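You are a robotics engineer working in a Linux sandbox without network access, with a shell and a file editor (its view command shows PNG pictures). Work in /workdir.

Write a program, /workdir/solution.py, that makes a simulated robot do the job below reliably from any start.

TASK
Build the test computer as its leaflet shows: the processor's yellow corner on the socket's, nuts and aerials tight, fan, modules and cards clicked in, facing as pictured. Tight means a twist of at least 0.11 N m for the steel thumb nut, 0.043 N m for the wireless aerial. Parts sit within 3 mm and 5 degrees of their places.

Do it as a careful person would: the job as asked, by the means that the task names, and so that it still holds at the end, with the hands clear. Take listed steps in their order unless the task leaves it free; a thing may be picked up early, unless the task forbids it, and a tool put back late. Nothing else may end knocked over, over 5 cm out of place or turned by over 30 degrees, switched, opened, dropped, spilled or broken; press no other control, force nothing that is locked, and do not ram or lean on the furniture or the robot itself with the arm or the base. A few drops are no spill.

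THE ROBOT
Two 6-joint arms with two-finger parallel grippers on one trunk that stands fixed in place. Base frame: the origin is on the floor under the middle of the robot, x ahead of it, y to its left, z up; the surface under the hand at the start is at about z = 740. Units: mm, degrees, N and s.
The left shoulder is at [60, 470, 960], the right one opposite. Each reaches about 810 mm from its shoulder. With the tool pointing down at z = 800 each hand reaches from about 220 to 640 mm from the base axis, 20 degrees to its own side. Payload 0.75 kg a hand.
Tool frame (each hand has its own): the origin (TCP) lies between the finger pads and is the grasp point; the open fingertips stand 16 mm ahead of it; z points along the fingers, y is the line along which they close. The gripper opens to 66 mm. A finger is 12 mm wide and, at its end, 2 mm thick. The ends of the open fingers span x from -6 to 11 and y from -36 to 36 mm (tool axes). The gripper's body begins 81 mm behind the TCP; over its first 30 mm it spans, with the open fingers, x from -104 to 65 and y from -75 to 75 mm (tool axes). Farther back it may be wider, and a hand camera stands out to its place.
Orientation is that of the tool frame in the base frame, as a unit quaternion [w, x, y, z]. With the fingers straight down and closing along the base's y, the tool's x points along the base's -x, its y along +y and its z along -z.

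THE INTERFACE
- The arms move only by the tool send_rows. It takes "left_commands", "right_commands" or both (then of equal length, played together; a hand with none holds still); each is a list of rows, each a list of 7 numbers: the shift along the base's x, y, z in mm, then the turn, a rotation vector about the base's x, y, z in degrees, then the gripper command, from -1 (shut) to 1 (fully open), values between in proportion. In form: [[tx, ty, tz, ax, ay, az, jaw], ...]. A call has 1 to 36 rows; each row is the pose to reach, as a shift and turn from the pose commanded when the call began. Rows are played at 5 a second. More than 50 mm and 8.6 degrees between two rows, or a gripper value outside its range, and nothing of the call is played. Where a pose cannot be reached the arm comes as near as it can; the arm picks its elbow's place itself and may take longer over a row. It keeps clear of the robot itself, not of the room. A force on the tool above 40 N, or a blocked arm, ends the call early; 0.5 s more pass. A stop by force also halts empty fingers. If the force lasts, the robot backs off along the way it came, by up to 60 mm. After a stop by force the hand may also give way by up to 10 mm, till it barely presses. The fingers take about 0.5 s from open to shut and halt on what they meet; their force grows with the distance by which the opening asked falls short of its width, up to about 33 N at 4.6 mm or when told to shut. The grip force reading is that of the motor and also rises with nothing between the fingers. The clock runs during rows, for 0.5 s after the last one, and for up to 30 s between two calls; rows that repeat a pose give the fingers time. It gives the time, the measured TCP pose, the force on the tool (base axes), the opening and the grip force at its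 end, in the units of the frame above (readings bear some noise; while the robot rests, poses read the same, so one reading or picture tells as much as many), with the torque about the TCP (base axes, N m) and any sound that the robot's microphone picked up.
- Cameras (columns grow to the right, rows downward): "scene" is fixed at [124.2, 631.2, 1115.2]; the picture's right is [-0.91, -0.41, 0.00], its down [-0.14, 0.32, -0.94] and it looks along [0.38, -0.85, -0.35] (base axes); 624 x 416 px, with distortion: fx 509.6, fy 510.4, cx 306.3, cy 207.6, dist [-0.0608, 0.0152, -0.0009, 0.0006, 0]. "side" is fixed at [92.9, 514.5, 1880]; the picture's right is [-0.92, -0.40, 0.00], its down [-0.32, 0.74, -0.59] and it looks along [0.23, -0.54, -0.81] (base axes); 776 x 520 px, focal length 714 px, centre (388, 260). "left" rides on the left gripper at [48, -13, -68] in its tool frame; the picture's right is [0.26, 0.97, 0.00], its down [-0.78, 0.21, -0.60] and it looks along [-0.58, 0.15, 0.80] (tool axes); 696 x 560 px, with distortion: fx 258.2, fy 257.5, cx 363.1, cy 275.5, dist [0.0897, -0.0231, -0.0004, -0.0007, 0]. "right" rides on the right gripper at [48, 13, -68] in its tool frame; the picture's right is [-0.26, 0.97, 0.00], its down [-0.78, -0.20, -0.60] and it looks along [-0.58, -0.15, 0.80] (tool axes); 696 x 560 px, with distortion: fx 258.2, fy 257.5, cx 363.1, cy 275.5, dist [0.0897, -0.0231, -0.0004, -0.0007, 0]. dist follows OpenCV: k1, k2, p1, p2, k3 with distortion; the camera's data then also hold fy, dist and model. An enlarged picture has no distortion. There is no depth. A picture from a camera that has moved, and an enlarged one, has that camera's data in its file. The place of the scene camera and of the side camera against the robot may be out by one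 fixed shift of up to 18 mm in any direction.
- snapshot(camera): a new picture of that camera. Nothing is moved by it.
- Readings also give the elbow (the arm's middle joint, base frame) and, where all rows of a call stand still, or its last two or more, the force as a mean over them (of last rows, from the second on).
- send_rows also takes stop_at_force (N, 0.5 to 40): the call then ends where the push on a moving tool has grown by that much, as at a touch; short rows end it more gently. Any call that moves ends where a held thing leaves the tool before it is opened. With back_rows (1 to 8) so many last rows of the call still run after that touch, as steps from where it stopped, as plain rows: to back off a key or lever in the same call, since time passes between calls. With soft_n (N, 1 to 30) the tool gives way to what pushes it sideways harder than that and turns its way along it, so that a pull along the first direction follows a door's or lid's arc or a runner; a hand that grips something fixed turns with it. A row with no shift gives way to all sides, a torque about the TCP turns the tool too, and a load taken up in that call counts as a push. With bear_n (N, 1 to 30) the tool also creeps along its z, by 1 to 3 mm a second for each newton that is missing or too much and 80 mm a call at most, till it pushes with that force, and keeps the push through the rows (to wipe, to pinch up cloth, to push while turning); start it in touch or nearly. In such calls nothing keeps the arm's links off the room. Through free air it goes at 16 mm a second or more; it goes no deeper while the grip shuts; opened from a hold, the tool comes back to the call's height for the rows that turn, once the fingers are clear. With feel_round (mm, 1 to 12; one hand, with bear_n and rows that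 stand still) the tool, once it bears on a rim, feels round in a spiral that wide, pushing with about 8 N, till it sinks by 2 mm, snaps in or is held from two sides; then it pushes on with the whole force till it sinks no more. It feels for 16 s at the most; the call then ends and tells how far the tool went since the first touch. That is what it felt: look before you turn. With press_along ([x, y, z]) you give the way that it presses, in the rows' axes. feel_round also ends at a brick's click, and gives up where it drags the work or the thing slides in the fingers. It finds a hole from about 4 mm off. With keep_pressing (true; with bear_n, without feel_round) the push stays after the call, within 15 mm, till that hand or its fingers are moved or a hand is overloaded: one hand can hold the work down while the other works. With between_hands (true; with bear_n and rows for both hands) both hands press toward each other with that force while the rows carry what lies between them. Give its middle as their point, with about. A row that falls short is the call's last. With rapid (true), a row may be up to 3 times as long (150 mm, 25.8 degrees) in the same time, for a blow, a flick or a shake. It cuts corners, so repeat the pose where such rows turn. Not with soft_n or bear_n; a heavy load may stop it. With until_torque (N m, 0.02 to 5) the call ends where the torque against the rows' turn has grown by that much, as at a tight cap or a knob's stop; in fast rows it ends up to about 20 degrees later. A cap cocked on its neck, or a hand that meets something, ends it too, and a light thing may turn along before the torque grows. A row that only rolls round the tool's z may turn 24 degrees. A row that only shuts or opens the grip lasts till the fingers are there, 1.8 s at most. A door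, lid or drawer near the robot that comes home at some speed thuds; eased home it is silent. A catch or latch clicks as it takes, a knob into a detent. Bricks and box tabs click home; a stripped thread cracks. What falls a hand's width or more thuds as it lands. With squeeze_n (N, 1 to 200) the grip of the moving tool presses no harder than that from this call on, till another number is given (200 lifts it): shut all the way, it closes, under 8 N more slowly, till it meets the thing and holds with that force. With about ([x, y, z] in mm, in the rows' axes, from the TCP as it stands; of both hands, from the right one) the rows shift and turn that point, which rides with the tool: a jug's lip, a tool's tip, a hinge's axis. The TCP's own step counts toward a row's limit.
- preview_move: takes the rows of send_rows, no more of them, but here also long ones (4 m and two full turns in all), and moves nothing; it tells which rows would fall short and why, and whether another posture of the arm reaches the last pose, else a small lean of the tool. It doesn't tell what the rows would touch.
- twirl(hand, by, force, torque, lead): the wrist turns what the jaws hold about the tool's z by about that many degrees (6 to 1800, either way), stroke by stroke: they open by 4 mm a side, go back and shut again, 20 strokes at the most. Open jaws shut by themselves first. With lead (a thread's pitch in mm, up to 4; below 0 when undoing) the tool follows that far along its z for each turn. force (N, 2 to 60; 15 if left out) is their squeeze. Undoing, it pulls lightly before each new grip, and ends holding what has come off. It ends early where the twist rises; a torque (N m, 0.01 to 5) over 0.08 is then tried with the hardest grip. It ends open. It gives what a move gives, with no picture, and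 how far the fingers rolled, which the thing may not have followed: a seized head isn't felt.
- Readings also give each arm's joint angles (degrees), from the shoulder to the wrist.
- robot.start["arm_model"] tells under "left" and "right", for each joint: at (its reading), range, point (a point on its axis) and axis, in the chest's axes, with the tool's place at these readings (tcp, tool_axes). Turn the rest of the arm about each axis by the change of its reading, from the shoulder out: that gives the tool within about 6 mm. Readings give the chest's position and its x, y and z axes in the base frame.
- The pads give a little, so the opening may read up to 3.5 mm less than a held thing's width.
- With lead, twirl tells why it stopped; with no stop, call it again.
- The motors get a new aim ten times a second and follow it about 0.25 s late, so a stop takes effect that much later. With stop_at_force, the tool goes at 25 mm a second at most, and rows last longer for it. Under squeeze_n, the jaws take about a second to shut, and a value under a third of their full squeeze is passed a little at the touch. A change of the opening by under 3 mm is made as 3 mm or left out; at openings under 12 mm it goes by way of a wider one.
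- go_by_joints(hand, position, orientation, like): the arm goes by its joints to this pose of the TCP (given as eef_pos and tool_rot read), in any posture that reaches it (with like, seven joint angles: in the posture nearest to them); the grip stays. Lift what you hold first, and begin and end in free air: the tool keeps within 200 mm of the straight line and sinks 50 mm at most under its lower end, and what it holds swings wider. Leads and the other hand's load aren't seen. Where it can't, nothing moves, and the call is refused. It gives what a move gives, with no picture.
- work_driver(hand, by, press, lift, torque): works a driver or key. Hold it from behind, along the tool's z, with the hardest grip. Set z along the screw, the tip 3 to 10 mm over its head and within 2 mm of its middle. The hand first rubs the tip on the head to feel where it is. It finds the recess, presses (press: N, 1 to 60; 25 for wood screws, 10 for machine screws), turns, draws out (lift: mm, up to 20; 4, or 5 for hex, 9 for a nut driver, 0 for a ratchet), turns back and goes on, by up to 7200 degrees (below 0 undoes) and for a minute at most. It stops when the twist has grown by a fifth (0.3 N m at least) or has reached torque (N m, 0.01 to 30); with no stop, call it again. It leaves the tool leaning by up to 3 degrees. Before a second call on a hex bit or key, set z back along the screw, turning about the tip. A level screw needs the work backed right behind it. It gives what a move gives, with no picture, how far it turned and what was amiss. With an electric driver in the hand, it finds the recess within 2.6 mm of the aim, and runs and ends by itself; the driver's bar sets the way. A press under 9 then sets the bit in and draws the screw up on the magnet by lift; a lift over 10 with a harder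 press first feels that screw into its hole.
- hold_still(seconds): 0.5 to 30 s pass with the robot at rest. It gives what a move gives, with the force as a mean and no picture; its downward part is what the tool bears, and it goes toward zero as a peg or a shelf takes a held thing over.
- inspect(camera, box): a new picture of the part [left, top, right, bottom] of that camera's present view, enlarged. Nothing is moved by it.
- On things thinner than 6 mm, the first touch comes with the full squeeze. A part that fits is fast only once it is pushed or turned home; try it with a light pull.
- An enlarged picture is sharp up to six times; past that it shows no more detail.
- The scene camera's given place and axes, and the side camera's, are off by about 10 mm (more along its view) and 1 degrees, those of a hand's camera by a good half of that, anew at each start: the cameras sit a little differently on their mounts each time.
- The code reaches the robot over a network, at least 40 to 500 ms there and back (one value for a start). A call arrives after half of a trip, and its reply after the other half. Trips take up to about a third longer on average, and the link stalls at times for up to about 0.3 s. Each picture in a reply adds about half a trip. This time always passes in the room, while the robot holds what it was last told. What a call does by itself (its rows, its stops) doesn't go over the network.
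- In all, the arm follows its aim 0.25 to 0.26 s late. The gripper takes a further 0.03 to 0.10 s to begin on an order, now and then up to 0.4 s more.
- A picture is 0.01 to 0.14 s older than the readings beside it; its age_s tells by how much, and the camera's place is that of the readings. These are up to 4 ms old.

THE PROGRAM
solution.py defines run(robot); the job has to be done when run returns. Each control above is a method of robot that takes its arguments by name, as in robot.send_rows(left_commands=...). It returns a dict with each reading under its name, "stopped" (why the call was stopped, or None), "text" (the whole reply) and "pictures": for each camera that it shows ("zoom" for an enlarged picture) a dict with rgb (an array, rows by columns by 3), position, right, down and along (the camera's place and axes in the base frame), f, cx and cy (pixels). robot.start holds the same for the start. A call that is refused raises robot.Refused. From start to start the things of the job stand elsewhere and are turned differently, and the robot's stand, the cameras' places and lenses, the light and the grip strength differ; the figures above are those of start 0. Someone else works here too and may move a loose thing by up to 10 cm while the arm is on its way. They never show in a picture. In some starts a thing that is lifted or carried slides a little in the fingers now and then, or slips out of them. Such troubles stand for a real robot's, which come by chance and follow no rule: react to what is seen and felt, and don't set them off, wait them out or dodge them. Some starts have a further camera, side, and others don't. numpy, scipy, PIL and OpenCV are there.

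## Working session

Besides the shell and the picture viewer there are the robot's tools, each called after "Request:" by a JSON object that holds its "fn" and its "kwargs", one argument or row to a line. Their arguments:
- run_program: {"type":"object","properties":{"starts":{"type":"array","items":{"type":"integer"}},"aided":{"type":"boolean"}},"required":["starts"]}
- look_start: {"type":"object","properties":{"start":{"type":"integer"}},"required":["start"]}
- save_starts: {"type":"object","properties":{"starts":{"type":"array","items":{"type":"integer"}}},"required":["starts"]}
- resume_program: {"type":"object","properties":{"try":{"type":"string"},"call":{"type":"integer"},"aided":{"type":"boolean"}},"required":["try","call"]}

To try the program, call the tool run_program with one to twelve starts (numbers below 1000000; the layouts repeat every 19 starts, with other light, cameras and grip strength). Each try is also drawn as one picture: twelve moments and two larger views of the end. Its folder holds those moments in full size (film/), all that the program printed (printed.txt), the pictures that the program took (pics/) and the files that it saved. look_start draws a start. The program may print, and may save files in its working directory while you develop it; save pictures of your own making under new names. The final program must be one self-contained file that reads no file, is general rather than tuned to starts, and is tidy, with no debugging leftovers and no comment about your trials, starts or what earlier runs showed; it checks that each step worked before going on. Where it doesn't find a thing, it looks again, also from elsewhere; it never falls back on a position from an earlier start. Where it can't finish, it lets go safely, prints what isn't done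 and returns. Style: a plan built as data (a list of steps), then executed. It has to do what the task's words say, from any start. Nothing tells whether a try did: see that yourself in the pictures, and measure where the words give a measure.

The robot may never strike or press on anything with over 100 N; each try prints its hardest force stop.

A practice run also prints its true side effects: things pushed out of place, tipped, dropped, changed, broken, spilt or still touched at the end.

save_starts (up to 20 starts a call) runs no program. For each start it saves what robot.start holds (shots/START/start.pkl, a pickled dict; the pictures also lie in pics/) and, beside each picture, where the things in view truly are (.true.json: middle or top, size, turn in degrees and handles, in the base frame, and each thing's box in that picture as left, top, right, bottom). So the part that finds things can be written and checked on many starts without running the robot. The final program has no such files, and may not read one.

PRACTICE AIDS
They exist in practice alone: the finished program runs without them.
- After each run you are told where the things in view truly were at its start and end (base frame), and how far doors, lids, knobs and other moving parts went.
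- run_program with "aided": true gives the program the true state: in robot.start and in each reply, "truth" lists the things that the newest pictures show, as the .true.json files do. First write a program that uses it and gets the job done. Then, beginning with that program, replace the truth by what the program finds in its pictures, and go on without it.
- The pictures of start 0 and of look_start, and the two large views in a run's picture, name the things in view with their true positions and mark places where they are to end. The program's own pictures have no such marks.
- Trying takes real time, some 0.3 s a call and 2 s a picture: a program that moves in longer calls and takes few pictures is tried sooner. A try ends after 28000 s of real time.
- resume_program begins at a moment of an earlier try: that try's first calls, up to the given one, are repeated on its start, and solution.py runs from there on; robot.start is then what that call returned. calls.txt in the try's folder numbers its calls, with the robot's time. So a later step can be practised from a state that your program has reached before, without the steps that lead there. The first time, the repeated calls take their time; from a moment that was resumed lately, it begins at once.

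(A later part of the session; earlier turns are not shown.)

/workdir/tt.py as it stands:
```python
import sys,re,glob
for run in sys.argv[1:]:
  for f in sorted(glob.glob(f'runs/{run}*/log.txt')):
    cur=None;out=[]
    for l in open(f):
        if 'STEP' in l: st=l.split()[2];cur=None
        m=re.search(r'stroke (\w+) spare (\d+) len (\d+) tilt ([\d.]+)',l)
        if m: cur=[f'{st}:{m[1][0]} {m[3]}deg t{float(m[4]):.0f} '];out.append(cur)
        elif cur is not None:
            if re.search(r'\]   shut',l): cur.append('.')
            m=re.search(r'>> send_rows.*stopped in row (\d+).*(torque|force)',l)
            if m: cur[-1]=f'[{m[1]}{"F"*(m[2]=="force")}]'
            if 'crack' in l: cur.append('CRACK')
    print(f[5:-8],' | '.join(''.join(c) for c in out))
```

Request:
{"fn": "run_program", "kwargs": {
  "starts": [89,77,78,62,63,65]
}}

```text
start 89: the program ran to its end; ended at 4542 s after 2330 calls; force stops 4, the hardest at 43 N; side effects: none; picture: runs/053_start89/film.png
truly, at the start (base frame, mm): processor middle [420.0, 130.0, 765.0], turned -90.0 degrees; copper heat sink middle [423.0, 282.0, 766.0], turned 155.0 degrees; steel thumb nut middle [623.0, 170.0, 760.0], turned 177.0 degrees; steel thumb nut middle [652.0, 333.0, 748.0], turned 85.0 degrees; cooler fan middle [354.0, 6.0, 755.0], turned -100.0 degrees; red memory stick middle [595.0, -255.0, 773.0], turned -90.0 degrees; red memory stick middle [595.0, -300.0, 773.0], turned -90.0 degrees; yellow power module middle [387.0, -386.0, 759.0], turned -174.0 degrees; orange drive module middle [550.0, -365.0, 778.0], turned -90.0 degrees; graphics card middle [475.0, -322.0, 787.0], turned -90.0 degrees; blue sound card middle [415.0, -322.0, 780.0],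 turned -90.0 degrees; wireless aerial middle [640.0, 250.0, 803.0], turned -90.0 degrees; wireless aerial middle [585.0, 195.0, 803.0], turned -90.0 degrees; test bench mainboard middle [540.0, -70.0, 774.0], turned -90.0 degrees; computer parts board middle [525.0, -70.0, 751.0], turned -90.0 degrees
truly, at the end (base frame, mm): processor middle [562.0, -34.0, 776.0], turned -88.0 degrees; copper heat sink middle [562.0, -34.0, 794.0], turned -89.0 degrees; steel thumb nut middle [622.0, -32.0, 794.0], turned -64.0 degrees; steel thumb nut middle [502.0, -36.0, 794.0], turned -170.0 degrees; cooler fan middle [561.0, -34.0, 810.0], turned -89.0 degrees; red memory stick middle [559.0, 34.0, 790.0], turned 92.0 degrees; red memory stick middle [563.0, -102.0, 790.0], turned -88.0 degrees; yellow power module middle [597.0, -153.0, 792.0], turned -88.0 degrees; orange drive module middle [525.0, -155.0, 795.0], turned -88.0 degrees; graphics card middle [467.0, -24.0, 804.0], turned -88.0 degrees; blue sound card middle [425.0, 0.0, 797.0], turned -88.0 degrees; wireless aerial middle [446.0, -201.0, 833.0], turned 168.0 degrees; wireless aerial middle [616.0, -196.0, 833.0], turned 48.0 degrees
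!! [94] processor into its socket: the right arm was stopped in row 7 (right hand): the held thing left the tool; the commanded pose is now the measured one
!! [94] processor into its socket: the processor has slipped from the right hand
!! [127] processor into its socket: the processor has shifted in the right hand
!! [1211] fan clicked onto the heat sink: the right arm was stopped in row 4 (right hand): the force on the tool passed its limit at 40 N (the readings are from after the stop); the commanded pose is now the me
!! [1317] fan clicked onto the heat sink: the right arm was stopped in row 3 (right hand): the force on the tool passed its limit at 43 N (the readings are from after the stop); the commanded pose is now the me
!! [1516] left memory stick clicked in: the left arm was stopped in row 3 (left hand): the force on the tool passed its limit at 43 N (the readings are from after the stop); the commanded pose is now the measur
!! [1632] left memory stick clicked in: the left arm was stopped in row 2 (left hand): the force on the tool passed its limit at 40 N (the readings are from after the stop); the commanded pose is now the measur
!! [2219] near aerial tight: the aerial has shifted in the left hand
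stock 272 0:220 1:132 2:529 3:986 4:370 5:572 6:55 7:56 8:133 9:73 10:62 11:230 12:187 calls 2330 sim 4542 MB 596

start 77: the program ran to its end; ended at 3202 s after 1548 calls; force stops 0; side effects: none; picture: runs/053_start77/film.png
truly, at the start (base frame, mm): processor middle [370.0, 130.0, 765.0], turned -90.0 degrees; copper heat sink middle [359.0, 307.0, 763.0], turned 160.0 degrees; steel thumb nut middle [330.0, -96.0, 759.0], turned -52.0 degrees; steel thumb nut middle [408.0, 298.0, 747.0], turned 55.0 degrees; cooler fan middle [598.0, 161.0, 759.0], turned 136.0 degrees; red memory stick middle [545.0, -255.0, 773.0], turned -90.0 degrees; red memory stick middle [545.0, -300.0, 773.0], turned -90.0 degrees; yellow power module middle [661.0, -339.0, 747.0], turned -136.0 degrees; orange drive module middle [500.0, -365.0, 778.0], turned -90.0 degrees; graphics card middle [425.0, -322.0, 787.0], turned -90.0 degrees; blue sound card middle [365.0, -322.0, 780.0], turned -90.0 degrees; wireless aerial middle [590.0, 250.0, 803.0], turned -90.0 degrees; wireless aerial middle [535.0, 195.0, 803.0], turned -90.0 degrees; test bench mainboard middle [490.0, -70.0, 774.0], turned -90.0 degrees; computer parts board middle [475.0, -70.0, 751.0], turned -90.0 degrees
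truly, at the end (base frame, mm): processor middle [523.0, -33.0, 776.0], turned -90.0 degrees; copper heat sink middle [523.0, -33.0, 794.0], turned -90.0 degrees; steel thumb nut middle [463.0, -33.0, 794.0], turned 61.0 degrees; steel thumb nut middle [583.0, -33.0, 794.0], turned 47.0 degrees; cooler fan middle [523.0, -33.0, 810.0], turned 90.0 degrees; red memory stick middle [522.0, 35.0, 790.0], turned 90.0 degrees; red memory stick middle [523.0, -101.0, 790.0], turned -90.0 degrees; yellow power module middle [555.0, -153.0, 792.0], turned 90.0 degrees; orange drive module middle [483.0, -153.0, 795.0], turned -90.0 degrees; graphics card middle [429.0, -21.0, 804.0], turned -90.0 degrees; blue sound card middle [387.0, 4.0, 797.0], turned -90.0 degrees; wireless aerial middle [403.0, -197.0, 833.0], turned -109.0 degrees; wireless aerial middle [573.0, -197.0, 833.0], turned 154.0 degrees
!! [86] processor into its socket: the right arm was stopped in row 6 (right hand): the held thing left the tool; the commanded pose is now the measured one
!! [86] processor into its socket: the processor has slipped from the right hand
stock 241 0:131 1:75 2:385 3:730 4:240 5:132 6:93 7:88 8:233 9:102 10:56 11:238 12:149 calls 1548 sim 3202 MB 612

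start 78: the program ran to its end; ended at 2920 s after 1362 calls; force stops 0; side effects: none; picture: runs/053_start78/film.png
truly, at the start (base frame, mm): processor middle [320.0, 180.0, 765.0], turned -90.0 degrees; copper heat sink middle [325.0, 349.0, 764.0], turned -145.0 degrees; steel thumb nut middle [432.0, 344.0, 748.0], turned 146.0 degrees; steel thumb nut middle [412.0, 166.0, 759.0], turned 53.0 degrees; cooler fan middle [510.0, 378.0, 747.0], turned -84.0 degrees; red memory stick middle [495.0, -205.0, 773.0], turned -90.0 degrees; red memory stick middle [495.0, -250.0, 773.0], turned -90.0 degrees; yellow power module middle [616.0, -271.0, 747.0], turned -95.0 degrees; orange drive module middle [450.0, -315.0, 778.0], turned -90.0 degrees; graphics card middle [385.0, -296.0, 770.0], turned -84.0 degrees; blue sound card middle [315.0, -272.0, 780.0], turned -90.0 degrees; wireless aerial middle [540.0, 300.0, 803.0], turned -90.0 degrees; wireless aerial middle [485.0, 245.0, 803.0], turned -90.0 degrees; test bench mainboard middle [440.0, -20.0, 774.0], turned -90.0 degrees; computer parts board middle [425.0, -20.0, 751.0], turned -90.0 degrees
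truly, at the end (base frame, mm): processor middle [474.0, 17.0, 776.0], turned -90.0 degrees; copper heat sink middle [475.0, 16.0, 794.0], turned 90.0 degrees; steel thumb nut middle [534.0, 17.0, 794.0], turned -115.0 degrees; steel thumb nut middle [414.0, 16.0, 794.0], turned 77.0 degrees; cooler fan middle [475.0, 16.0, 810.0], turned -90.0 degrees; red memory stick middle [473.0, 85.0, 790.0], turned 91.0 degrees; red memory stick middle [474.0, -51.0, 790.0], turned -90.0 degrees; yellow power module middle [507.0, -103.0, 792.0], turned 90.0 degrees; orange drive module middle [435.0, -104.0, 795.0], turned 91.0 degrees; graphics card middle [380.0, 29.0, 804.0], turned -90.0 degrees; blue sound card middle [338.0, 53.0, 797.0], turned -90.0 degrees; wireless aerial middle [354.0, -148.0, 833.0], turned -63.0 degrees; wireless aerial middle [524.0, -147.0, 833.0], turned -71.0 degrees
!! [753] fan clicked onto the heat sink: the fan is not where it was
stock 336 0:80 1:85 2:417 3:653 4:116 5:162 6:68 7:82 8:156 9:136 10:83 11:183 12:193 calls 1362 sim 2920 MB 654

start 62: the program ran to its end; ended at 2779 s after 1334 calls; force stops 0; side effects: none; picture: runs/053_start62/film.png
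truly, at the start (base frame, mm): processor middle [320.0, 130.0, 765.0], turned -90.0 degrees; copper heat sink middle [377.0, 319.0, 755.0], turned -86.0 degrees; steel thumb nut middle [324.0, 187.0, 759.0], turned 100.0 degrees; steel thumb nut middle [292.0, -12.0, 759.0], turned -26.0 degrees; cooler fan middle [574.0, 154.0, 759.0], turned 98.0 degrees; red memory stick middle [495.0, -255.0, 773.0], turned -90.0 degrees; red memory stick middle [495.0, -281.0, 762.0], turned 90.0 degrees; yellow power module middle [552.0, -400.0, 760.0], turned -90.0 degrees; orange drive module middle [450.0, -365.0, 778.0], turned -90.0 degrees; graphics card middle [620.0, -310.0, 765.0], turned -11.0 degrees; blue sound card middle [315.0, -322.0, 780.0], turned -90.0 degrees; wireless aerial middle [540.0, 250.0, 803.0], turned -90.0 degrees; wireless aerial middle [485.0, 195.0, 803.0], turned -90.0 degrees; test bench mainboard middle [440.0, -70.0, 774.0], turned -90.0 degrees; computer parts board middle [425.0, -70.0, 751.0], turned -90.0 degrees
truly, at the end (base frame, mm): processor middle [472.0, -35.0, 776.0], turned -89.0 degrees; copper heat sink middle [471.0, -35.0, 794.0], turned 91.0 degrees; steel thumb nut middle [532.0, -33.0, 794.0], turned 63.0 degrees; steel thumb nut middle [412.0, -36.0, 794.0], turned 63.0 degrees; cooler fan middle [471.0, -35.0, 810.0], turned 1.0 degrees; red memory stick middle [470.0, 34.0, 790.0], turned -89.0 degrees; red memory stick middle [473.0, -102.0, 790.0], turned 91.0 degrees; yellow power module middle [506.0, -154.0, 792.0], turned 91.0 degrees; orange drive module middle [434.0, -155.0, 795.0], turned -89.0 degrees; graphics card middle [378.0, -23.0, 804.0], turned -89.0 degrees; blue sound card middle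 [335.0, 1.0, 797.0], turned -89.0 degrees; wireless aerial middle [354.0, -201.0, 833.0], turned -89.0 degrees; wireless aerial middle [524.0, -198.0, 833.0], turned -103.0 degrees
!! [725] right memory stick clicked in: the right hand did not get hold of the memory stick
stock 245 0:82 1:82 2:479 3:495 4:86 5:103 6:334 7:95 8:196 9:123 10:72 11:261 12:145 calls 1334 sim 2779 MB 614

start 63: the program ran to its end; ended at 3094 s after 1337 calls; force stops 0; side effects: none; picture: runs/053_start63/film.png
truly, at the start (base frame, mm): processor middle [370.0, 280.0, 765.0], turned -90.0 degrees; copper heat sink middle [453.0, 460.0, 763.0], turned -179.0 degrees; steel thumb nut middle [655.0, 160.0, 748.0], turned -45.0 degrees; steel thumb nut middle [380.0, 454.0, 748.0], turned 30.0 degrees; cooler fan middle [509.0, 274.0, 759.0], turned 41.0 degrees; red memory stick middle [545.0, -105.0, 773.0], turned -90.0 degrees; red memory stick middle [545.0, -150.0, 773.0], turned -90.0 degrees; yellow power module middle [566.0, -297.0, 747.0], turned 65.0 degrees; orange drive module middle [500.0, -215.0, 778.0], turned -90.0 degrees; graphics card middle [365.0, -258.0, 761.0], turned 134.0 degrees; blue sound card middle [365.0, -172.0, 780.0], turned -90.0 degrees; wireless aerial middle [590.0, 400.0, 803.0], turned -90.0 degrees; wireless aerial middle [535.0, 345.0, 803.0], turned -90.0 degrees; test bench mainboard middle [490.0, 80.0, 774.0], turned -90.0 degrees; computer parts board middle [475.0, 80.0, 751.0], turned -90.0 degrees; blue shorts middle [826.0, 478.0, 774.0], its own corners (two of the hem, then the upper outer ends) [[835.0, 527.0, 741.0], [716.0, 520.0, 741.0], [704.0, 412.0, 744.0], [853.0, 386.0, 743.0]], the middle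 of its top edge [748.0, 458.0, 741.0], 18% lying open
truly, at the end (base frame, mm): processor middle [522.0, 120.0, 776.0], turned -89.0 degrees; copper heat sink middle [521.0, 120.0, 794.0], turned 91.0 degrees; steel thumb nut middle [462.0, 120.0, 794.0], turned 87.0 degrees; steel thumb nut middle [582.0, 121.0, 794.0], turned 52.0 degrees; cooler fan middle [521.0, 120.0, 810.0], turned -179.0 degrees; red memory stick middle [520.0, 188.0, 790.0], turned 91.0 degrees; red memory stick middle [522.0, 52.0, 790.0], turned 91.0 degrees; yellow power module middle [555.0, 1.0, 792.0], turned 91.0 degrees; orange drive module middle [483.0, 0.0, 795.0], turned -89.0 degrees; graphics card middle [427.0, 132.0, 804.0], turned -89.0 degrees; blue sound card middle [385.0, 158.0, 797.0], turned -90.0 degrees; wireless aerial middle [403.0, -45.0, 833.0], turned -101.0 degrees; wireless aerial middle [573.0, -43.0, 833.0], turned -89.0 degrees
!! [87] processor into its socket: the left arm was stopped in row 11 (left hand): the held thing left the tool; the commanded pose is now the measured one
!! [87] processor into its socket: the processor has slipped from the left hand
stock 265 0:142 1:93 2:388 3:504 4:90 5:186 6:172 7:97 8:188 9:123 10:158 11:294 12:148 calls 1337 sim 3094 MB 617

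start 65: the program ran to its end; ended at 3347 s after 1736 calls; force stops 0; side effects: none; picture: runs/053_start65/film.png
truly, at the start (base frame, mm): processor middle [370.0, 180.0, 765.0], turned -90.0 degrees; copper heat sink middle [463.0, 358.0, 763.0], turned -45.0 degrees; steel thumb nut middle [344.0, 320.0, 759.0], turned -43.0 degrees; steel thumb nut middle [348.0, 128.0, 759.0], turned 18.0 degrees; cooler fan middle [599.0, 184.0, 759.0], turned -45.0 degrees; red memory stick middle [545.0, -205.0, 773.0], turned -90.0 degrees; red memory stick middle [546.0, -250.0, 773.0], turned -90.0 degrees; yellow power module middle [683.0, -283.0, 747.0], turned -36.0 degrees; orange drive module middle [500.0, -315.0, 778.0], turned -90.0 degrees; graphics card middle [456.0, -292.0, 778.0], turned 91.0 degrees; blue sound card middle [365.0, -272.0, 780.0], turned -90.0 degrees; wireless aerial middle [590.0, 300.0, 803.0], turned -90.0 degrees; wireless aerial middle [535.0, 245.0, 803.0], turned -90.0 degrees; test bench mainboard middle [490.0, -20.0, 774.0], turned -90.0 degrees; computer parts board middle [475.0, -20.0, 751.0], turned -90.0 degrees
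truly, at the end (base frame, mm): processor middle [522.0, 24.0, 776.0], turned -89.0 degrees; copper heat sink middle [521.0, 23.0, 794.0], turned 91.0 degrees; steel thumb nut middle [582.0, 25.0, 794.0], turned 104.0 degrees; steel thumb nut middle [462.0, 23.0, 794.0], turned 41.0 degrees; cooler fan middle [521.0, 23.0, 810.0], turned -90.0 degrees; red memory stick middle [521.0, 92.0, 790.0], turned 91.0 degrees; red memory stick middle [523.0, -44.0, 790.0], turned -89.0 degrees; yellow power module middle [556.0, -96.0, 792.0], turned 91.0 degrees; orange drive module middle [484.0, -97.0, 795.0], turned -89.0 degrees; graphics card middle [428.0, 34.0, 804.0], turned -89.0 degrees; blue sound card middle [385.0, 59.0, 797.0], turned -89.0 degrees; wireless aerial middle [404.0, -143.0, 833.0], turned -65.0 degrees; wireless aerial middle [574.0, -139.0, 833.0], turned 18.0 degrees
!! [1194] yellow module clicked in: the right arm was stopped in row 32 (right hand): the held thing left the tool; the commanded pose is now the measured one
!! [1194] yellow module clicked in: the yellow module has slipped from the right hand
stock 342 0:76 1:106 2:508 3:601 4:155 5:153 6:184 7:70 8:340 9:160 10:50 11:216 12:151 calls 1736 sim 3347 MB 739
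```

```bash
cd /workdir; ./py tt.py 053 | cut -c1-300; awk '/STEP 4/,/STEP 6/' runs/053_start89/log.txt | cut -c1-200 | head -170
```

```text
053_start62 2:r 288deg t10 ........[14][3] | 3:r 114deg t30 .....................[3][3] | 11:r 288deg t10 ...[16][3] | 12:r 288deg t10 ...[17][3]
053_start63 2:l 288deg t10 ........[9][3] | 3:l 132deg t30 .................[9][3] | 11:r 78deg t30 ..............[12][2] | 12:r 288deg t10 ...[15][3]
053_start65 2:l 150deg t20 ................[8][3] | 3:l 72deg t40 ..................................[3][3] | 11:r 138deg t20 ........[4][3] | 12:r 288deg t10 ...[15][3]
053_start77 2:r 288deg t0 ........[14][3] | 3:r 90deg t40 .........................[4][4] | 11:r 288deg t0 ...[15][2] | 12:r 288deg t10 ...[20][7][3]
053_start78 2:l 288deg t0 ........[10][3] | 3:l 108deg t30 ........................[12][3] | 11:r 288deg t0 ...[15][3] | 12:r 288deg t10 ...[16][5]
053_start89 2:r 120deg t20 ....................[4][6][6] | 3:r 54deg t44  | 3:r 54deg t44 ................................................[3][3] | 11:r 138deg t20 ........[7][13][3] | 12:r 288deg t10 ...[15][5]
[1157] STEP 4 fan clicked onto the heat sink sim 2239s
[1163]   find fan 0.62 [-185.78   77.09   14.37] tilt 13.7 moved 2.4 4 twins [0.62]
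[1163]   plan fan right set in 0.0s 3.2
[1173]   land 4 calls [-0.29 -0.32 -0.61 -0.01 -0.08 -0.01]
[1175]   shut right gap 51.0 force 30.2
[1175]   take fan right tilt 44 open 66 sup 0.84 refit [ 0.34  1.02 -0.03  0.04 -0.   -0.15] gap 51.0/52.0 miss [-0.38 -0.21 -0.4   0.07 -0.2  -0.22]
[1178]   measure fan sup 0.82 gap 51.0 change [ 0.04 -0.34 -0.51  0.19 -0.18 -1.17] doubt [0.7]
[1178]   plan fan right set in 0.0s 1.7
[1178]   set_in right tilt 29.900000000000006
[1184]   seat heat sink 0.58 [ 0.05 -0.47 -0.67  0.08 -0.02 -0.16]
[1188]   measure fan sup 0.79 gap 51.0 change [-0.49  0.44  0.55  0.05 -0.02  0.34] doubt [0.11 0.13]
[1203]   land 15 calls [-0.33 -0.2   0.09 -0.41  0.22 -0.12]
[1204]     press 3 0N [-0.1  0.1  2.2]
[1205]     press 4 4N [-0.4  0.1  1.3]
[1206]     press 4 8N [-0.5  0.3  0.4]
[1207]     press 4 12N [-0.9  0.3 -0. ]
[1208]     press 4 16N [-1.4  0.3 -0.4]
[1209]     press 4 20N [-2.6  0.1 -1.3]
[1210]    >> send_rows stopped in row 4 (right hand): the force on the tool passed its limit at 40 N (the readings are from after the stop); the commanded pose is now the measured one
[1211]   stopped the right arm was stopped in row 4 (right hand): the force on the tool passed its limit at 40 N (the readings are from after the stop); the commanded pose is now the measured one
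!! fan clicked onto the heat sink: the right arm was stopped in row 4 (right hand): the force on the tool passed its limit at 40 N (the readings are from after the stop); the commanded pose is now the
[1212]   plan fan right put down 0.4s 29.6
[1216]   measure fan sup 0.82 gap 51.5 change [-1.55  0.16  0.13  1.21 -5.35 -2.2 ] doubt [0.7]
[1218]   measure fan sup 0.82 gap 51.5 change [-0.1   0.03 -0.1   0.    0.01 -0.  ] doubt [0.7]
[1222]     press 3 0N [1.5 0.2 0.4]
[1223]     press 3 2N [1.8 0.  0. ]
[1231]   find fan 0.71 [ -48.96 -390.34    8.01] tilt 0.1 moved 1.2 180 twins [0.71]
[1231]   plan fan right set in 0.0s 2.9
[1241]   land 4 calls [-0.25  0.19 -0.67  0.14  0.16  0.03]
[1243]   shut right gap 51.0 force 29.8
[1243]   take fan right tilt 30 open 66 sup 0.86 refit [-0.42 -0.53 -0.06 -0.26 -0.06 -0.02] gap 51.0/52.0 miss [-0.75  0.47 -0.28  0.22  0.16  0.36]
[1246]   measure fan sup 0.88 gap 51.0 change [ 0.74 -0.42 -0.15  0.1   0.11  0.14] doubt [0.7]
[1246]   plan fan right set in 0.0s 1.5
[1246]   set_in right tilt 30.099999999999994
[1254]   seat heat sink 0.61 [ 0.01 -0.78 -1.06  0.82 -0.15 -0.21]
[1258]   measure fan sup 0.85 gap 51.0 change [-0.26  0.96  0.44  0.16 -0.33  0.06] doubt [0.12 0.17]
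[1273]   land 15 calls [ 0.06 -0.02  0.13  0.13 -0.17 -0.03]
[1274]     press 3 0N [0.5 0.2 3.5]
[1275]     press 3 0N [0.7 0.5 3.1]
[1276]     press 3 2N [-0.1  0.5  0.6]
[1277]     press 4 4N [-0.2  0.5  0.4]
[1278]     press 4 8N [-0.7  0.7 -0.4]
[1279]     press 4 12N [-0.9  0.6 -0.6]
[1280]     press 4 16N [-1.5  0.8 -1.4]
[1281]     press 4 20N [-2.7  0.7 -2.1]
[1282]     press 4 24N [-4.9  0.3 -2.5]
[1283]     press 4 14N [-3.4 -0.1 -1.3]
[1285]   board slid [-3.15  0.44 -0.26 -0.04  0.15 -0.24]
[1291]   measure fan sup 0.87 gap 51.0 change [ 1.51 -0.37 -0.78 -0.34  3.05 -2.16] doubt [0.1  0.18]
[1295]   measure fan sup 0.87 gap 51.0 change [-0.06 -0.04  0.27  0.01 -0.01 -0.03] doubt [0.11 0.19]
[1300]   measure fan sup 0.86 gap 51.0 change [ 0.28  0.34 -0.68  0.13 -0.34  0.21] doubt [0.11 0.18]
[1307]   land 7 calls [ 0.14 -0.62 -1.25  0.17  0.09 -0.05]
[1308]     press 3 0N [0.9 0.4 2.7]
[1309]     press 3 0N [0.9 0.4 2.4]
[1310]     press 4 4N [0.3 0.2 1.3]
[1311]     press 4 8N [0.2 0.5 0.4]
[1312]     press 4 12N [-0.   0.6  0.2]
[1313]     press 4 16N [-0.3  0.7 -0.1]
[1314]     press 4 20N [-0.9  0.7 -0.1]
[1315]     press 4 24N [-2.9  0.4 -0.3]
[1316]    >> send_rows stopped in row 3 (right hand): the force on the tool passed its limit at 43 N (the readings are from after the stop); the commanded pose is now the measured one
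[1317]   stopped the right arm was stopped in row 3 (right hand): the force on the tool passed its limit at 43 N (the readings are from after the stop); the commanded pose is now the measured one
!! fan clicked onto the heat sink: the right arm was stopped in row 3 (right hand): the force on the tool passed its limit at 43 N (the readings are from after the stop); the commanded pose is now the
[1318]   plan fan right put down 0.4s 30.5
[1322]   measure fan sup 0.87 gap 51.0 change [ 0.63 -0.85  0.11 -0.02  4.31  0.94] doubt [0.7]
[1326]     press 3 0N [-0.5  1.   0.5]
[1327]     press 3 0N [0.6 1.  0.5]
[1328]     press 3 2N [0.7 0.9 0.4]
[1336]   find fan 0.66 [ -79.47 -389.24    7.38] tilt 0.2 moved 0.9 0 twins [0.66]
[1336]   plan fan right set in 0.0s 4.0
[1345]   land 4 calls [-0.79 -0.78 -0.06 -0.26  0.06 -0.22]
[1347]   shut right gap 51.0 force 30.0
[1347]   take fan right tilt 30 open 66 sup 0.89 refit [-0.17 -0.34 -0.   -0.2   0.06 -0.01] gap 51.0/52.0 miss [-0.59 -0.79  0.04 -0.29  0.04 -0.14]
[1350]   measure fan sup 0.85 gap 51.0 change [ 0.41 -0.15 -0.52 -0.04  0.07 -0.08] doubt [0.7]
[1350]   plan fan right set in 0.0s 1.8
[1350]   set_in right tilt 29.599999999999994
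[1354]   board slid [-2.83 -0.49  0.07 -0.01  0.04 -0.16]
[1359]   seat heat sink 0.57 [ 0.19 -0.77 -1.28  0.55  0.58 -0.08]
[1363]   measure fan sup 0.73 gap 51.0 change [-0.07  0.62  0.08 -0.11 -0.43 -0.08] doubt [0.12 0.17]
[1370]   land 7 calls [-0.02  0.36  1.39  0.04 -0.17 -0.07]
[1371]     press 3 0N [0.2 0.6 5.8]
[1372]     press 3 0N [0.3 1.1 5.8]
[1373]     press 3 2N [0.3 1.1 5.6]
[1374]     press 4 4N [-1.4 -0.9  5.2]
[1375]     press 4 8N [-1.8 -0.8  4.3]
[1376]     press 4 12N [-2.  -0.4  1.2]
[1377]     press 4 16N [-2.4 -0.2  0. ]
[1378]    >> send_rows heard: snap
[1378]     press 4 20N [-3.1  0.5 -0.9]
[1379]     press 4 12N [-2.3 -0.2 -1. ]
[1385]   seat fan 0.82 [-0.63 -0.01  0.07  0.03  0.11 -0.68]
[1385] STEP 5 left memory stick clicked in sim 2644s
[1391]   find memory stick 0.56 [  63.9  -182.03   32.63] tilt 0.3 moved 1.7 1 twins [0.56 0.2 ]
[1391]   plan memory stick right hand over 0.5s inf
[1403]   land 8 calls [-0.53  0.67  0.16  0.29 -0.13  0.03]
[1405]   shut right gap 5.9 force 30.0
[1405]   take memory stick right tilt 30 open 27 sup 0.52 refit [ 0.12 -0.18 -0.22  0.19  0.07  0.05] gap 5.9/7.0 miss [-0.14  0.35  0.44  0.39 -0.01  0.05]
[1407]   measure memory stick sup 0.57 gap 5.9 change [-0.1  -0.08  0.22  0.24  0.04  0.12] doubt [0.32]
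[1407]   plan memory stick right hand over 0.5s inf
[1413]   measure memory stick sup 0.62 gap 5.9 change [-0.82  0.14  2.65 -0.22 -5.18 -0.27] doubt [0.7 0.3]
[1416]   measure memory stick sup 0.64 gap 5.9 change [ 0.05  0.21  0.3  -0.08 -0.07  0.02] doubt [0.7 0.3]
[1422]   land 4 calls [-0.14  1.13 -0.04  0.11  0.1   0.19]
[1424]   shut left gap 5.9 force 30.0
[1424]   take memory stick left tilt 69 open 17 sup 0.77 refit [ 3.41 -1.65  0.12 -1.99  1.4  -4.42] gap 5.9/7.0 miss [ 0.77  1.01  0.76  0.1  -0.33  0.21]
[1428]   measure memory stick sup 0.78 gap 5.9 change [ 0.48 -0.07 -1.15  0.07  0.04 -0.06] doubt [0.21]
[1428]   plan memory stick left set in 0.0s 1.2
[1428]   set_in left tilt 49.69999999999999
[1436]   measure memory stick sup 0.57 gap 5.9 change [ 0.34  0.15  0.91 -0.37 -2.43 -0.45] doubt [0.13 0.12]
[1439]   measure memory stick sup 0.57 gap 5.9 change [ 0.24  0.39 -0.98 -0.17  0.01 -0.23] doubt [0.14 0.12]
[1446]   land 7 calls [ 0.15 -0.25  1.94  0.17 -0.09  0.07]
[1447]     press 3 0N [ 0.6 -0.2  6.6]
[1448]     press 3 2N [ 1.2 -0.4  5.2]
[1449]     press 3 0N [ 1.3 -0.5  5.5]
[1450]     press 3 2N [ 1.3 -0.5  5.2]
[1451]     press 4 4N [-0.1  0.   3.9]
[1452]     press 4 8N [-1.5  0.2  1.4]
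[1453]     press 4 12N [-1.7  0.6  0.2]
[1454]     press 4 16N [-2.6  1.  -1.9]
[1455]     press 4 20N [-6.8  0.6 -8.3]
[1456]     press 4 12N [-1.3 -0.2 -2.7]
[1459]   measure memory stick sup 0.55 gap 5.9 change [ 9.99 -0.07 -2.59  0.26  4.8   1.  ] doubt [0.12 0.13]
[1462]   measure memory stick sup 0.56 gap 5.9 change [-0.16 -0.08 -0.    0.05  0.06  0.06] doubt [0.12 0.13]
[1466]   measure memory stick sup 0.58 gap 5.9 change [-1.29  0.11 -0.25 -0.31 -0.37 -1.05] doubt [0.14 0.12]
[1477]   land 11 calls [ 0.05  0.12  1.25  0.15 -0.03 -0.17]
[1478]     press 3 0N [ 0.5 -0.   5.9]
[1479]     press 3 2N [0.2 0.1 4.4]
[1480]     press 4 4N [0.3 0.  3.6]
[1481]     press 4 8N [0.1 0.3 3.1]
[1482]     press 4 12N [-0.4  0.9  2.1]
[1483]     press 4 16N [-1.   1.3  0.7]
[1484]     press 4 20N [-4.6  1.4 -4.6]
[1485]     press 4 12N [ 1.8 -0.2  1.4]
[1488]   board slid [-1.74 -0.27  0.03  0.08  0.03  0.52]
[1491]   measure memory stick sup 0.59 gap 5.9 change [ 6.13 -0.22 -2.07 -0.11  2.74  0.33] doubt [0.13 0.13]
[1494]   measure memory stick sup 0.59 gap 5.9 change [-0.12  0.15  0.02  0.3   0.14  0.37] doubt [0.14 0.13]
[1498]   measure memory stick sup 0.63 gap 5.9 change [ 0.5  -0.28 -0.69 -0.66  0.33 -0.1 ] doubt [0.16 0.14]
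[1509]   land 11 calls [ 0.07  0.31  0.01  0.07  0.14 -0.11]
[1510]     press 4 4N [-0.   0.4  4.2]
[1511]     press 4 8N [-0.2  0.7  3.6]
[1512]     press 4 12N [-0.6  1.2  3. ]
[1513]     press 4 16N [-1.1  1.4  2.5]
[1514]     press 4 20N [-2.8  1.4  1.6]
[1515]    >> send_rows stopped in row 3 (left hand): the force on the tool passed its limit at 43 N (the readings are from after the stop); the commanded pose is now the measured one
[1516]   stopped the left arm was stopped in row 3 (left hand): the force on the tool passed its limit at 43 N (the readings are from after the stop); the commanded pose is now the measured one
!! left memory stick clicked in: the left arm was stopped in row 3 (left hand): the force on the tool passed its limit at 43 N (the readings are from after the stop); the commanded pose is now the mea
[1517]   plan memory stick left hand over 0.5s 44.7
[1524]   board slid [-1.29 -0.7   0.01 -0.12 -0.15  0.71]
[1527]   measure memory stick sup 0.68 gap 5.9 change [ 1.2   0.02  0.7  -0.28  3.31 -0.06] doubt [0.2  0.16]
[1530]   measure memory stick sup 0.67 gap 5.9 change [ 0.08 -0.06 -0.03  0.02  0.16  0.02] doubt [0.2  0.16]
[1536]   land 4 calls [-0.23  0.35  0.1   0.11 -0.11 -0.47]
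[1538]   shut right gap 5.9 force 30.2
[1538]   take memory stick right tilt 52 open 17 sup 0.72 refit [ 2.97  0.53  2.66 -3.17  0.43  0.75] gap 5.9/7.0 miss [-0.84 -0.45  1.09  0.28 -0.01 -0.11]
[1541]   measure memory stick sup 0.68 gap 5.9 change [-0.16 -0.04 -0.08 -0.11 -0.92 -0.07] doubt [0.17]
[1541]   plan memory stick right hand over 0.4s 34.3
[1548]   measure memory stick sup 0.71 gap 5.9 change [ 0.31 -0.36 -0.35  0.06  0.9  -0.1 ] doubt [0.7  0.26]
[1554]   land 4 calls [ 1.05 -0.04 -0.14 -0.03 -0.3   0.05]
[1556]   shut left gap 5.9 force 30.0
[1556]   take memory stick left tilt 44 open 17 sup 0.71 refit [-0.26 -0.18  1.42  0.91 -0.23  0.01] gap 5.9/7.0 miss [ 1.33 -0.27 -0.03 -0.12 -0.52  0.14]
[1561]   measure memory stick sup 0.70 gap 5.9 change [-0.19 -0.09 -0.31  0.02  0.19  0.04] doubt [0.32]
[1561]   plan memory stick left set in 0.0s 0.9
[1561]   set_in left tilt 40.099999999999994
[1569]   measure memory stick sup 0.64 gap 5.9 change [ 0.43 -0.33 -1.08 -0.04  0.3  -0.55] doubt [0.23 0.12]
[1576]   land 7 calls [ 0.54 -0.3   1.24 -0.26  0.13  0.07]
[1577]     press 3 0N [ 0.4 -0.4  6. ]
[1578]     press 3 2N [-0.1 -0.4  4.7]
[1579]     press 4 4N [-0.7 -0.3  4. ]
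[1580]     press 4 8N [-1.2  0.3  3. ]
[1581]     press 4 12N [-1.7  1.2  2.2]
[1582]     press 4 16N [-2.9  1.5  0.1]
[1583]     press 4 20N [-8.4  0.6 -7.4]
```

View /workdir/runs/053_start89/film.png

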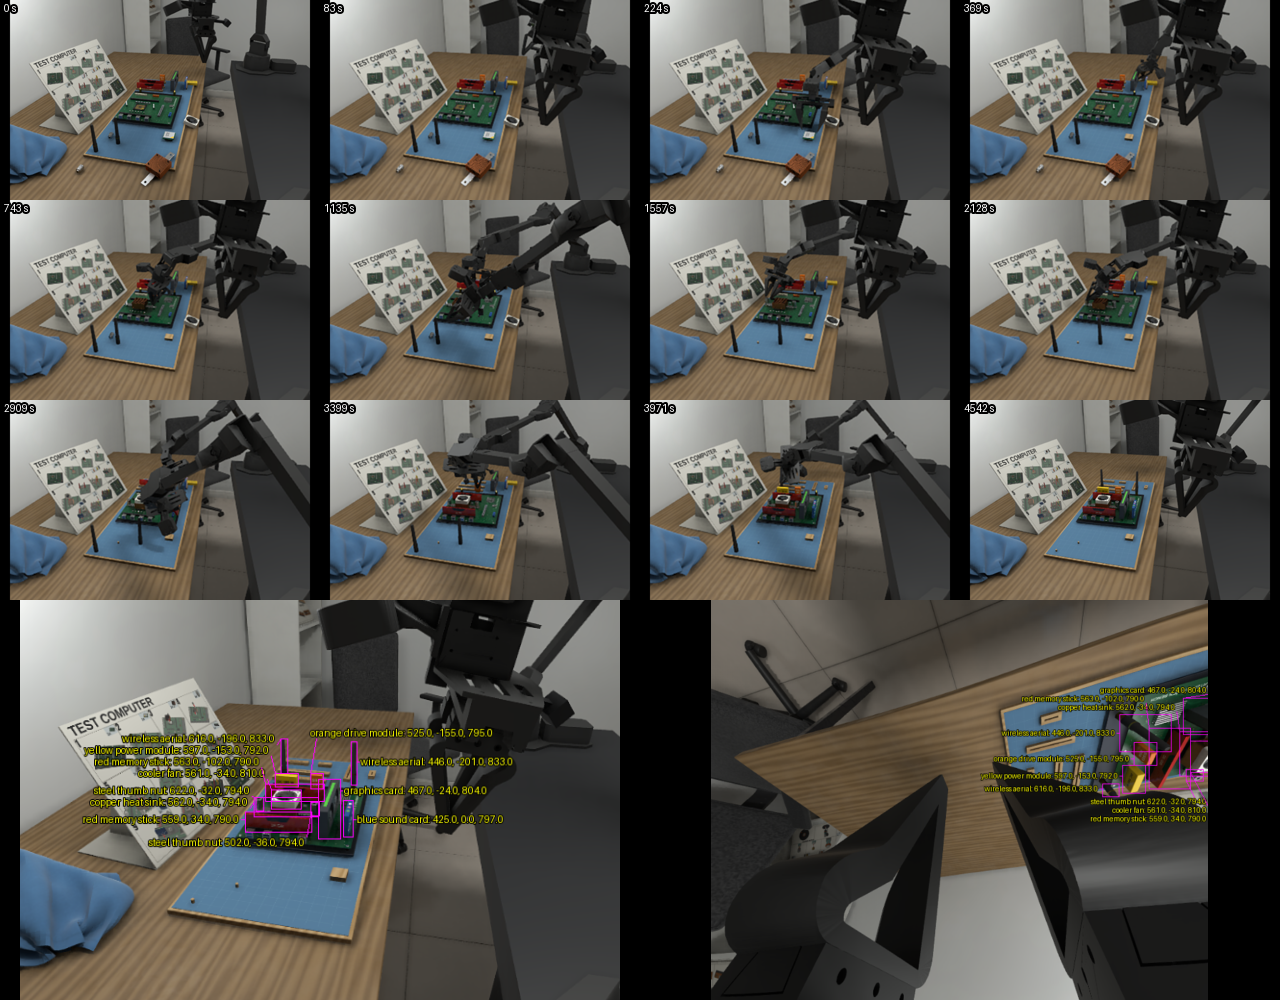

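```bash
cd /workdir; for s in 89 77 63 62 78; do echo == $s; awk '/STEP 0/,/STEP 1 /' runs/053_start$s/log.txt | grep -v press | cut -c1-190 | head -22; done; grep -c "left the tool" runs/04[4-8]*/log.txt runs/05*/log.txt | grep -v ':0'; grep -h "has slipped" runs/04[4-8]*/log.txt runs/05*/log.txt | sort | uniq -c
```

```text
== 89
[66] STEP 0 processor into its socket sim 148s
[73]   find processor 0.68 [-119.91  199.82   24.45] tilt 0.4 moved 0.2 0 twins [0.68 0.53 0.54 0.53]
[73]   plan processor right put down 0.4s inf
[90]   land 12 calls [ 0.66 -0.48  0.77 -0.03  0.    0.17]
[92]   shut right gap 34.7 force 30.3
[92]   take processor right tilt 40 open 56 sup 0.79 refit [-0.13  0.32 -0.14 -0.22 -0.13  0.03] gap 34.7/36.0 miss [ 0.47  0.02  1.06 -0.03 -0.    0.16]
[93]    >> send_rows stopped in row 7 (right hand): the held thing left the tool; the commanded pose is now the measured one
[94]   stopped the right arm was stopped in row 7 (right hand): the held thing left the tool; the commanded pose is now the measured one
!! processor into its socket: the right arm was stopped in row 7 (right hand): the held thing left the tool; the commanded pose is now the measured one
!! processor into its socket: the processor has slipped from the right hand
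[101]   find processor 0.64 [-120.28  197.27   24.72] tilt 0.7 moved 6.1 1 twins [0.64 0.52 0.51 0.49]
[101]   plan processor right put down 0.3s inf
[114]   land 8 calls [ 1.09  0.77  0.6   0.24 -0.17 -0.02]
[116]   shut right gap 34.7 force 30.2
[116]   take processor right tilt 40 open 56 sup 0.79 refit [-0.28  0.12 -0.16  0.1  -0.36  0.2 ] gap 34.7/36.0 miss [-0.19  1.17  0.76  0.57 -0.03  0.13]
[119]   measure processor sup 0.68 gap 34.7 change [-0.65  0.19  0.37 -0.26  0.62 -0.08] doubt [0.7]
[119]   plan processor right set in 0.0s 3.1
[119]   set_in right tilt 41.0
[127]   measure processor sup 0.62 gap 34.7 change [ 0.51  0.25 -1.18 -0.1  -0.68  0.72] doubt [0.1  0.12]
!! processor into its socket: the processor has shifted in the right hand
[128]   plan processor right put down 0.2s inf
[132]   measure processor sup 0.71 gap 34.7 change [-0.54 -0.39  0.72  0.21  0.59 -0.67] doubt [0.7]
== 77
[66] STEP 0 processor into its socket sim 135s
[73]   find processor 0.69 [-119.91  199.77   24.53] tilt 0.4 moved 0.1 0 twins [0.69 0.54 0.55 0.53]
[73]   plan processor right set in 0.0s 4.4
[82]   land 4 calls [ 0.45 -0.1   0.03 -0.11  0.07  0.04]
[84]   shut right gap 34.8 force 32.9
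[84]   take processor right tilt 31 open 56 sup 0.80 refit [ 0.    0.03 -0.34  0.52  0.26  0.01] gap 34.8/36.0 miss [-0.45  0.19  0.43 -0.17  0.12  0.14]
[85]    >> send_rows stopped in row 6 (right hand): the held thing left the tool; the commanded pose is now the measured one
[86]   stopped the right arm was stopped in row 6 (right hand): the held thing left the tool; the commanded pose is now the measured one
!! processor into its socket: the right arm was stopped in row 6 (right hand): the held thing left the tool; the commanded pose is now the measured one
!! processor into its socket: the processor has slipped from the right hand
[93]   find processor 0.65 [-119.15  198.37   24.63] tilt 0.6 moved 5.5 1 twins [0.65 0.53 0.52 0.5 ]
[93]   plan processor right set in 0.0s 4.6
[110]   land 12 calls [ 0.36  0.96  0.41  0.17 -0.29  0.15]
[112]   shut right gap 34.7 force 33.2
[112]   take processor right tilt 31 open 56 sup 0.80 refit [ 0.1  -0.4  -0.53  0.68 -0.   -0.06] gap 34.7/36.0 miss [-0.05  1.27  0.92  0.33 -0.13  0.2 ]
[115]   measure processor sup 0.78 gap 34.7 change [-0.13  0.4   0.67 -0.33 -0.9  -0.17] doubt [0.7]
[115]   plan processor right set in 0.0s 0.8
[115]   set_in right tilt 30.900000000000006
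[123]   measure processor sup 0.68 gap 34.7 change [ 0.79  0.42 -0.92  0.51 -0.41  0.35] doubt [0.1  0.13]
[134]   land 11 calls [-0.17 -0.15 -0.53 -0.34  0.37  0.11]
[139]   measure processor sup 0.72 gap 34.7 change [-0.32 -0.29  0.65  0.05  0.87  0.08] doubt [0.1  0.13]
[145]   seat processor 0.77 [ 0.07 -0.17 -0.62  0.6   0.42  0.11]
== 63
[64] STEP 0 processor into its socket sim 146s
[71]   find processor 0.69 [-119.97  199.81   24.5 ] tilt 0.5 moved 0.3 1 twins [0.69 0.53 0.55 0.53]
[71]   plan processor left set in 0.0s 1.9
[80]   land 4 calls [ 1.02 -0.2   0.27 -0.19 -0.09  0.38]
[82]   shut left gap 35.0 force 32.9
[82]   take processor left tilt 0 open 56 sup 0.75 refit [-0.2   0.08 -0.11 -0.31  0.13  0.14] gap 35.0/36.0 miss [ 0.63 -0.38  0.27 -0.27 -0.18  0.06]
[85]   measure processor sup 0.70 gap 35.0 change [ 0.12  0.45 -0.05 -0.32  0.1  -0.06] doubt [0.7]
[85]   plan processor left set in 0.0s 0.8
[85]   set_in left tilt 0.30000000000001137
[86]    >> send_rows stopped in row 11 (left hand): the held thing left the tool; the commanded pose is now the measured one
[87]   stopped the left arm was stopped in row 11 (left hand): the held thing left the tool; the commanded pose is now the measured one
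!! processor into its socket: the left arm was stopped in row 11 (left hand): the held thing left the tool; the commanded pose is now the measured one
!! processor into its socket: the processor has slipped from the left hand
[93]   find processor 0.74 [-79.5  180.45  14.44] tilt 0.8 moved 19.6 2 twins [0.74 0.57 0.59 0.57]
[100]   find processor 0.66 [-79.38 180.55  14.45] tilt 0.3 moved 0.2 1 twins [0.66 0.51 0.52 0.53]
[100]   plan processor left set in 0.0s 2.4
[109]   land 4 calls [-0.12  0.15  0.46 -0.13  0.03  0.03]
[111]   shut left gap 35.0 force 33.1
[111]   take processor left tilt 0 open 56 sup 0.76 refit [-0.14 -0.32 -0.17 -0.43 -0.07  0.26] gap 35.0/36.0 miss [-0.    0.05  0.57 -0.25  0.02  0.03]
[114]   measure processor sup 0.72 gap 35.0 change [-0.36 -0.37  0.46  0.57  0.79  0.13] doubt [0.14]
[114]   plan processor left set in 0.0s 0.7
[114]   set_in left tilt 1.0
== 62
[64] STEP 0 processor into its socket sim 126s
[71]   find processor 0.67 [-119.78  199.79   24.48] tilt 0.3 moved 0.5 1 twins [0.67 0.52 0.53 0.52]
[71]   plan processor right set in 0.0s 3.5
[80]   land 4 calls [-0.88 -0.26  0.29  0.1   0.05  0.1 ]
[82]   shut right gap 34.8 force 33.2
[82]   take processor right tilt 21 open 56 sup 0.79 refit [-0.4  -0.23 -0.23  0.65 -0.35  0.1 ] gap 34.8/36.0 miss [-0.58 -0.36  0.39  0.1   0.05  0.09]
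[85]   measure processor sup 0.77 gap 34.8 change [ 0.24  0.08  0.52 -0.06 -0.92  0.19] doubt [0.7]
[85]   plan processor right set in 0.0s 0.4
[85]   set_in right tilt 21.0
[91]   measure processor sup 0.61 gap 34.8 change [-0.01  0.16 -0.57  0.3   0.29  0.05] doubt [0.1  0.12]
[98]   land 7 calls [-0.04  0.4   0.32  0.18 -0.24  0.16]
[103]   measure processor sup 0.68 gap 34.8 change [ 0.09  0.16 -0.12  0.19 -0.01  0.02] doubt [0.1  0.12]
[109]   seat processor 0.73 [ 0.05 -0.08 -0.6   0.2   0.27  0.06]
[109] STEP 1 heat sink onto the studs sim 225s
== 78
[96] STEP 0 processor into its socket sim 242s
[103]   find processor 0.68 [-119.85  199.94   24.54] tilt 0.3 moved 0.5 1 twins [0.68 0.53 0.54 0.53]
[103]   plan processor left set in 0.0s 2.5
[117]   land 8 calls [-0.12 -0.71 -0.58 -0.36  0.12 -0.08]
[119]   shut left gap 35.1 force 28.8
[119]   take processor left tilt 9 open 56 sup 0.81 refit [-0.48  0.23 -0.27  0.44 -0.16 -0.  ] gap 35.1/36.0 miss [ 0.07 -1.04 -0.29 -0.53 -0.03  0.02]
[122]   measure processor sup 0.75 gap 35.1 change [ 0.32  0.56 -0.69  0.09  0.03 -0.73] doubt [0.7]
[122]   plan processor left set in 0.0s 1.4
[122]   set_in left tilt 10.400000000000006
[128]   measure processor sup 0.69 gap 35.1 change [ 0.13  0.08  0.23 -0.37  1.05 -0.2 ] doubt [0.11 0.12]
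[131]   land 3 calls [-0.43  0.05 -2.38 -0.04 -0.16  0.21]
[135]   measure processor sup 0.71 gap 34.8 change [-0.27 -0.17  0.25 -0.23  0.22  0.02] doubt [0.11 0.12]
[141]   seat processor 0.79 [-0.56  0.22 -0.48 -0.    0.39 -0.01]
[141] STEP 1 heat sink onto the studs sim 324s
runs/044_start22/log.txt:6
runs/047_start32/log.txt:3
runs/053_start63/log.txt:3
runs/053_start65/log.txt:3
runs/053_start77/log.txt:3
runs/053_start89/log.txt:3
      1 !! far thumb nut tight: the thumb nut has slipped from the left hand
      1 !! near thumb nut tight: the thumb nut has slipped from the left hand
      1 !! processor into its socket: the processor has slipped from the left hand
      3 !! processor into its socket: the processor has slipped from the right hand
      1 !! yellow module clicked in: the yellow module has slipped from the right hand
```

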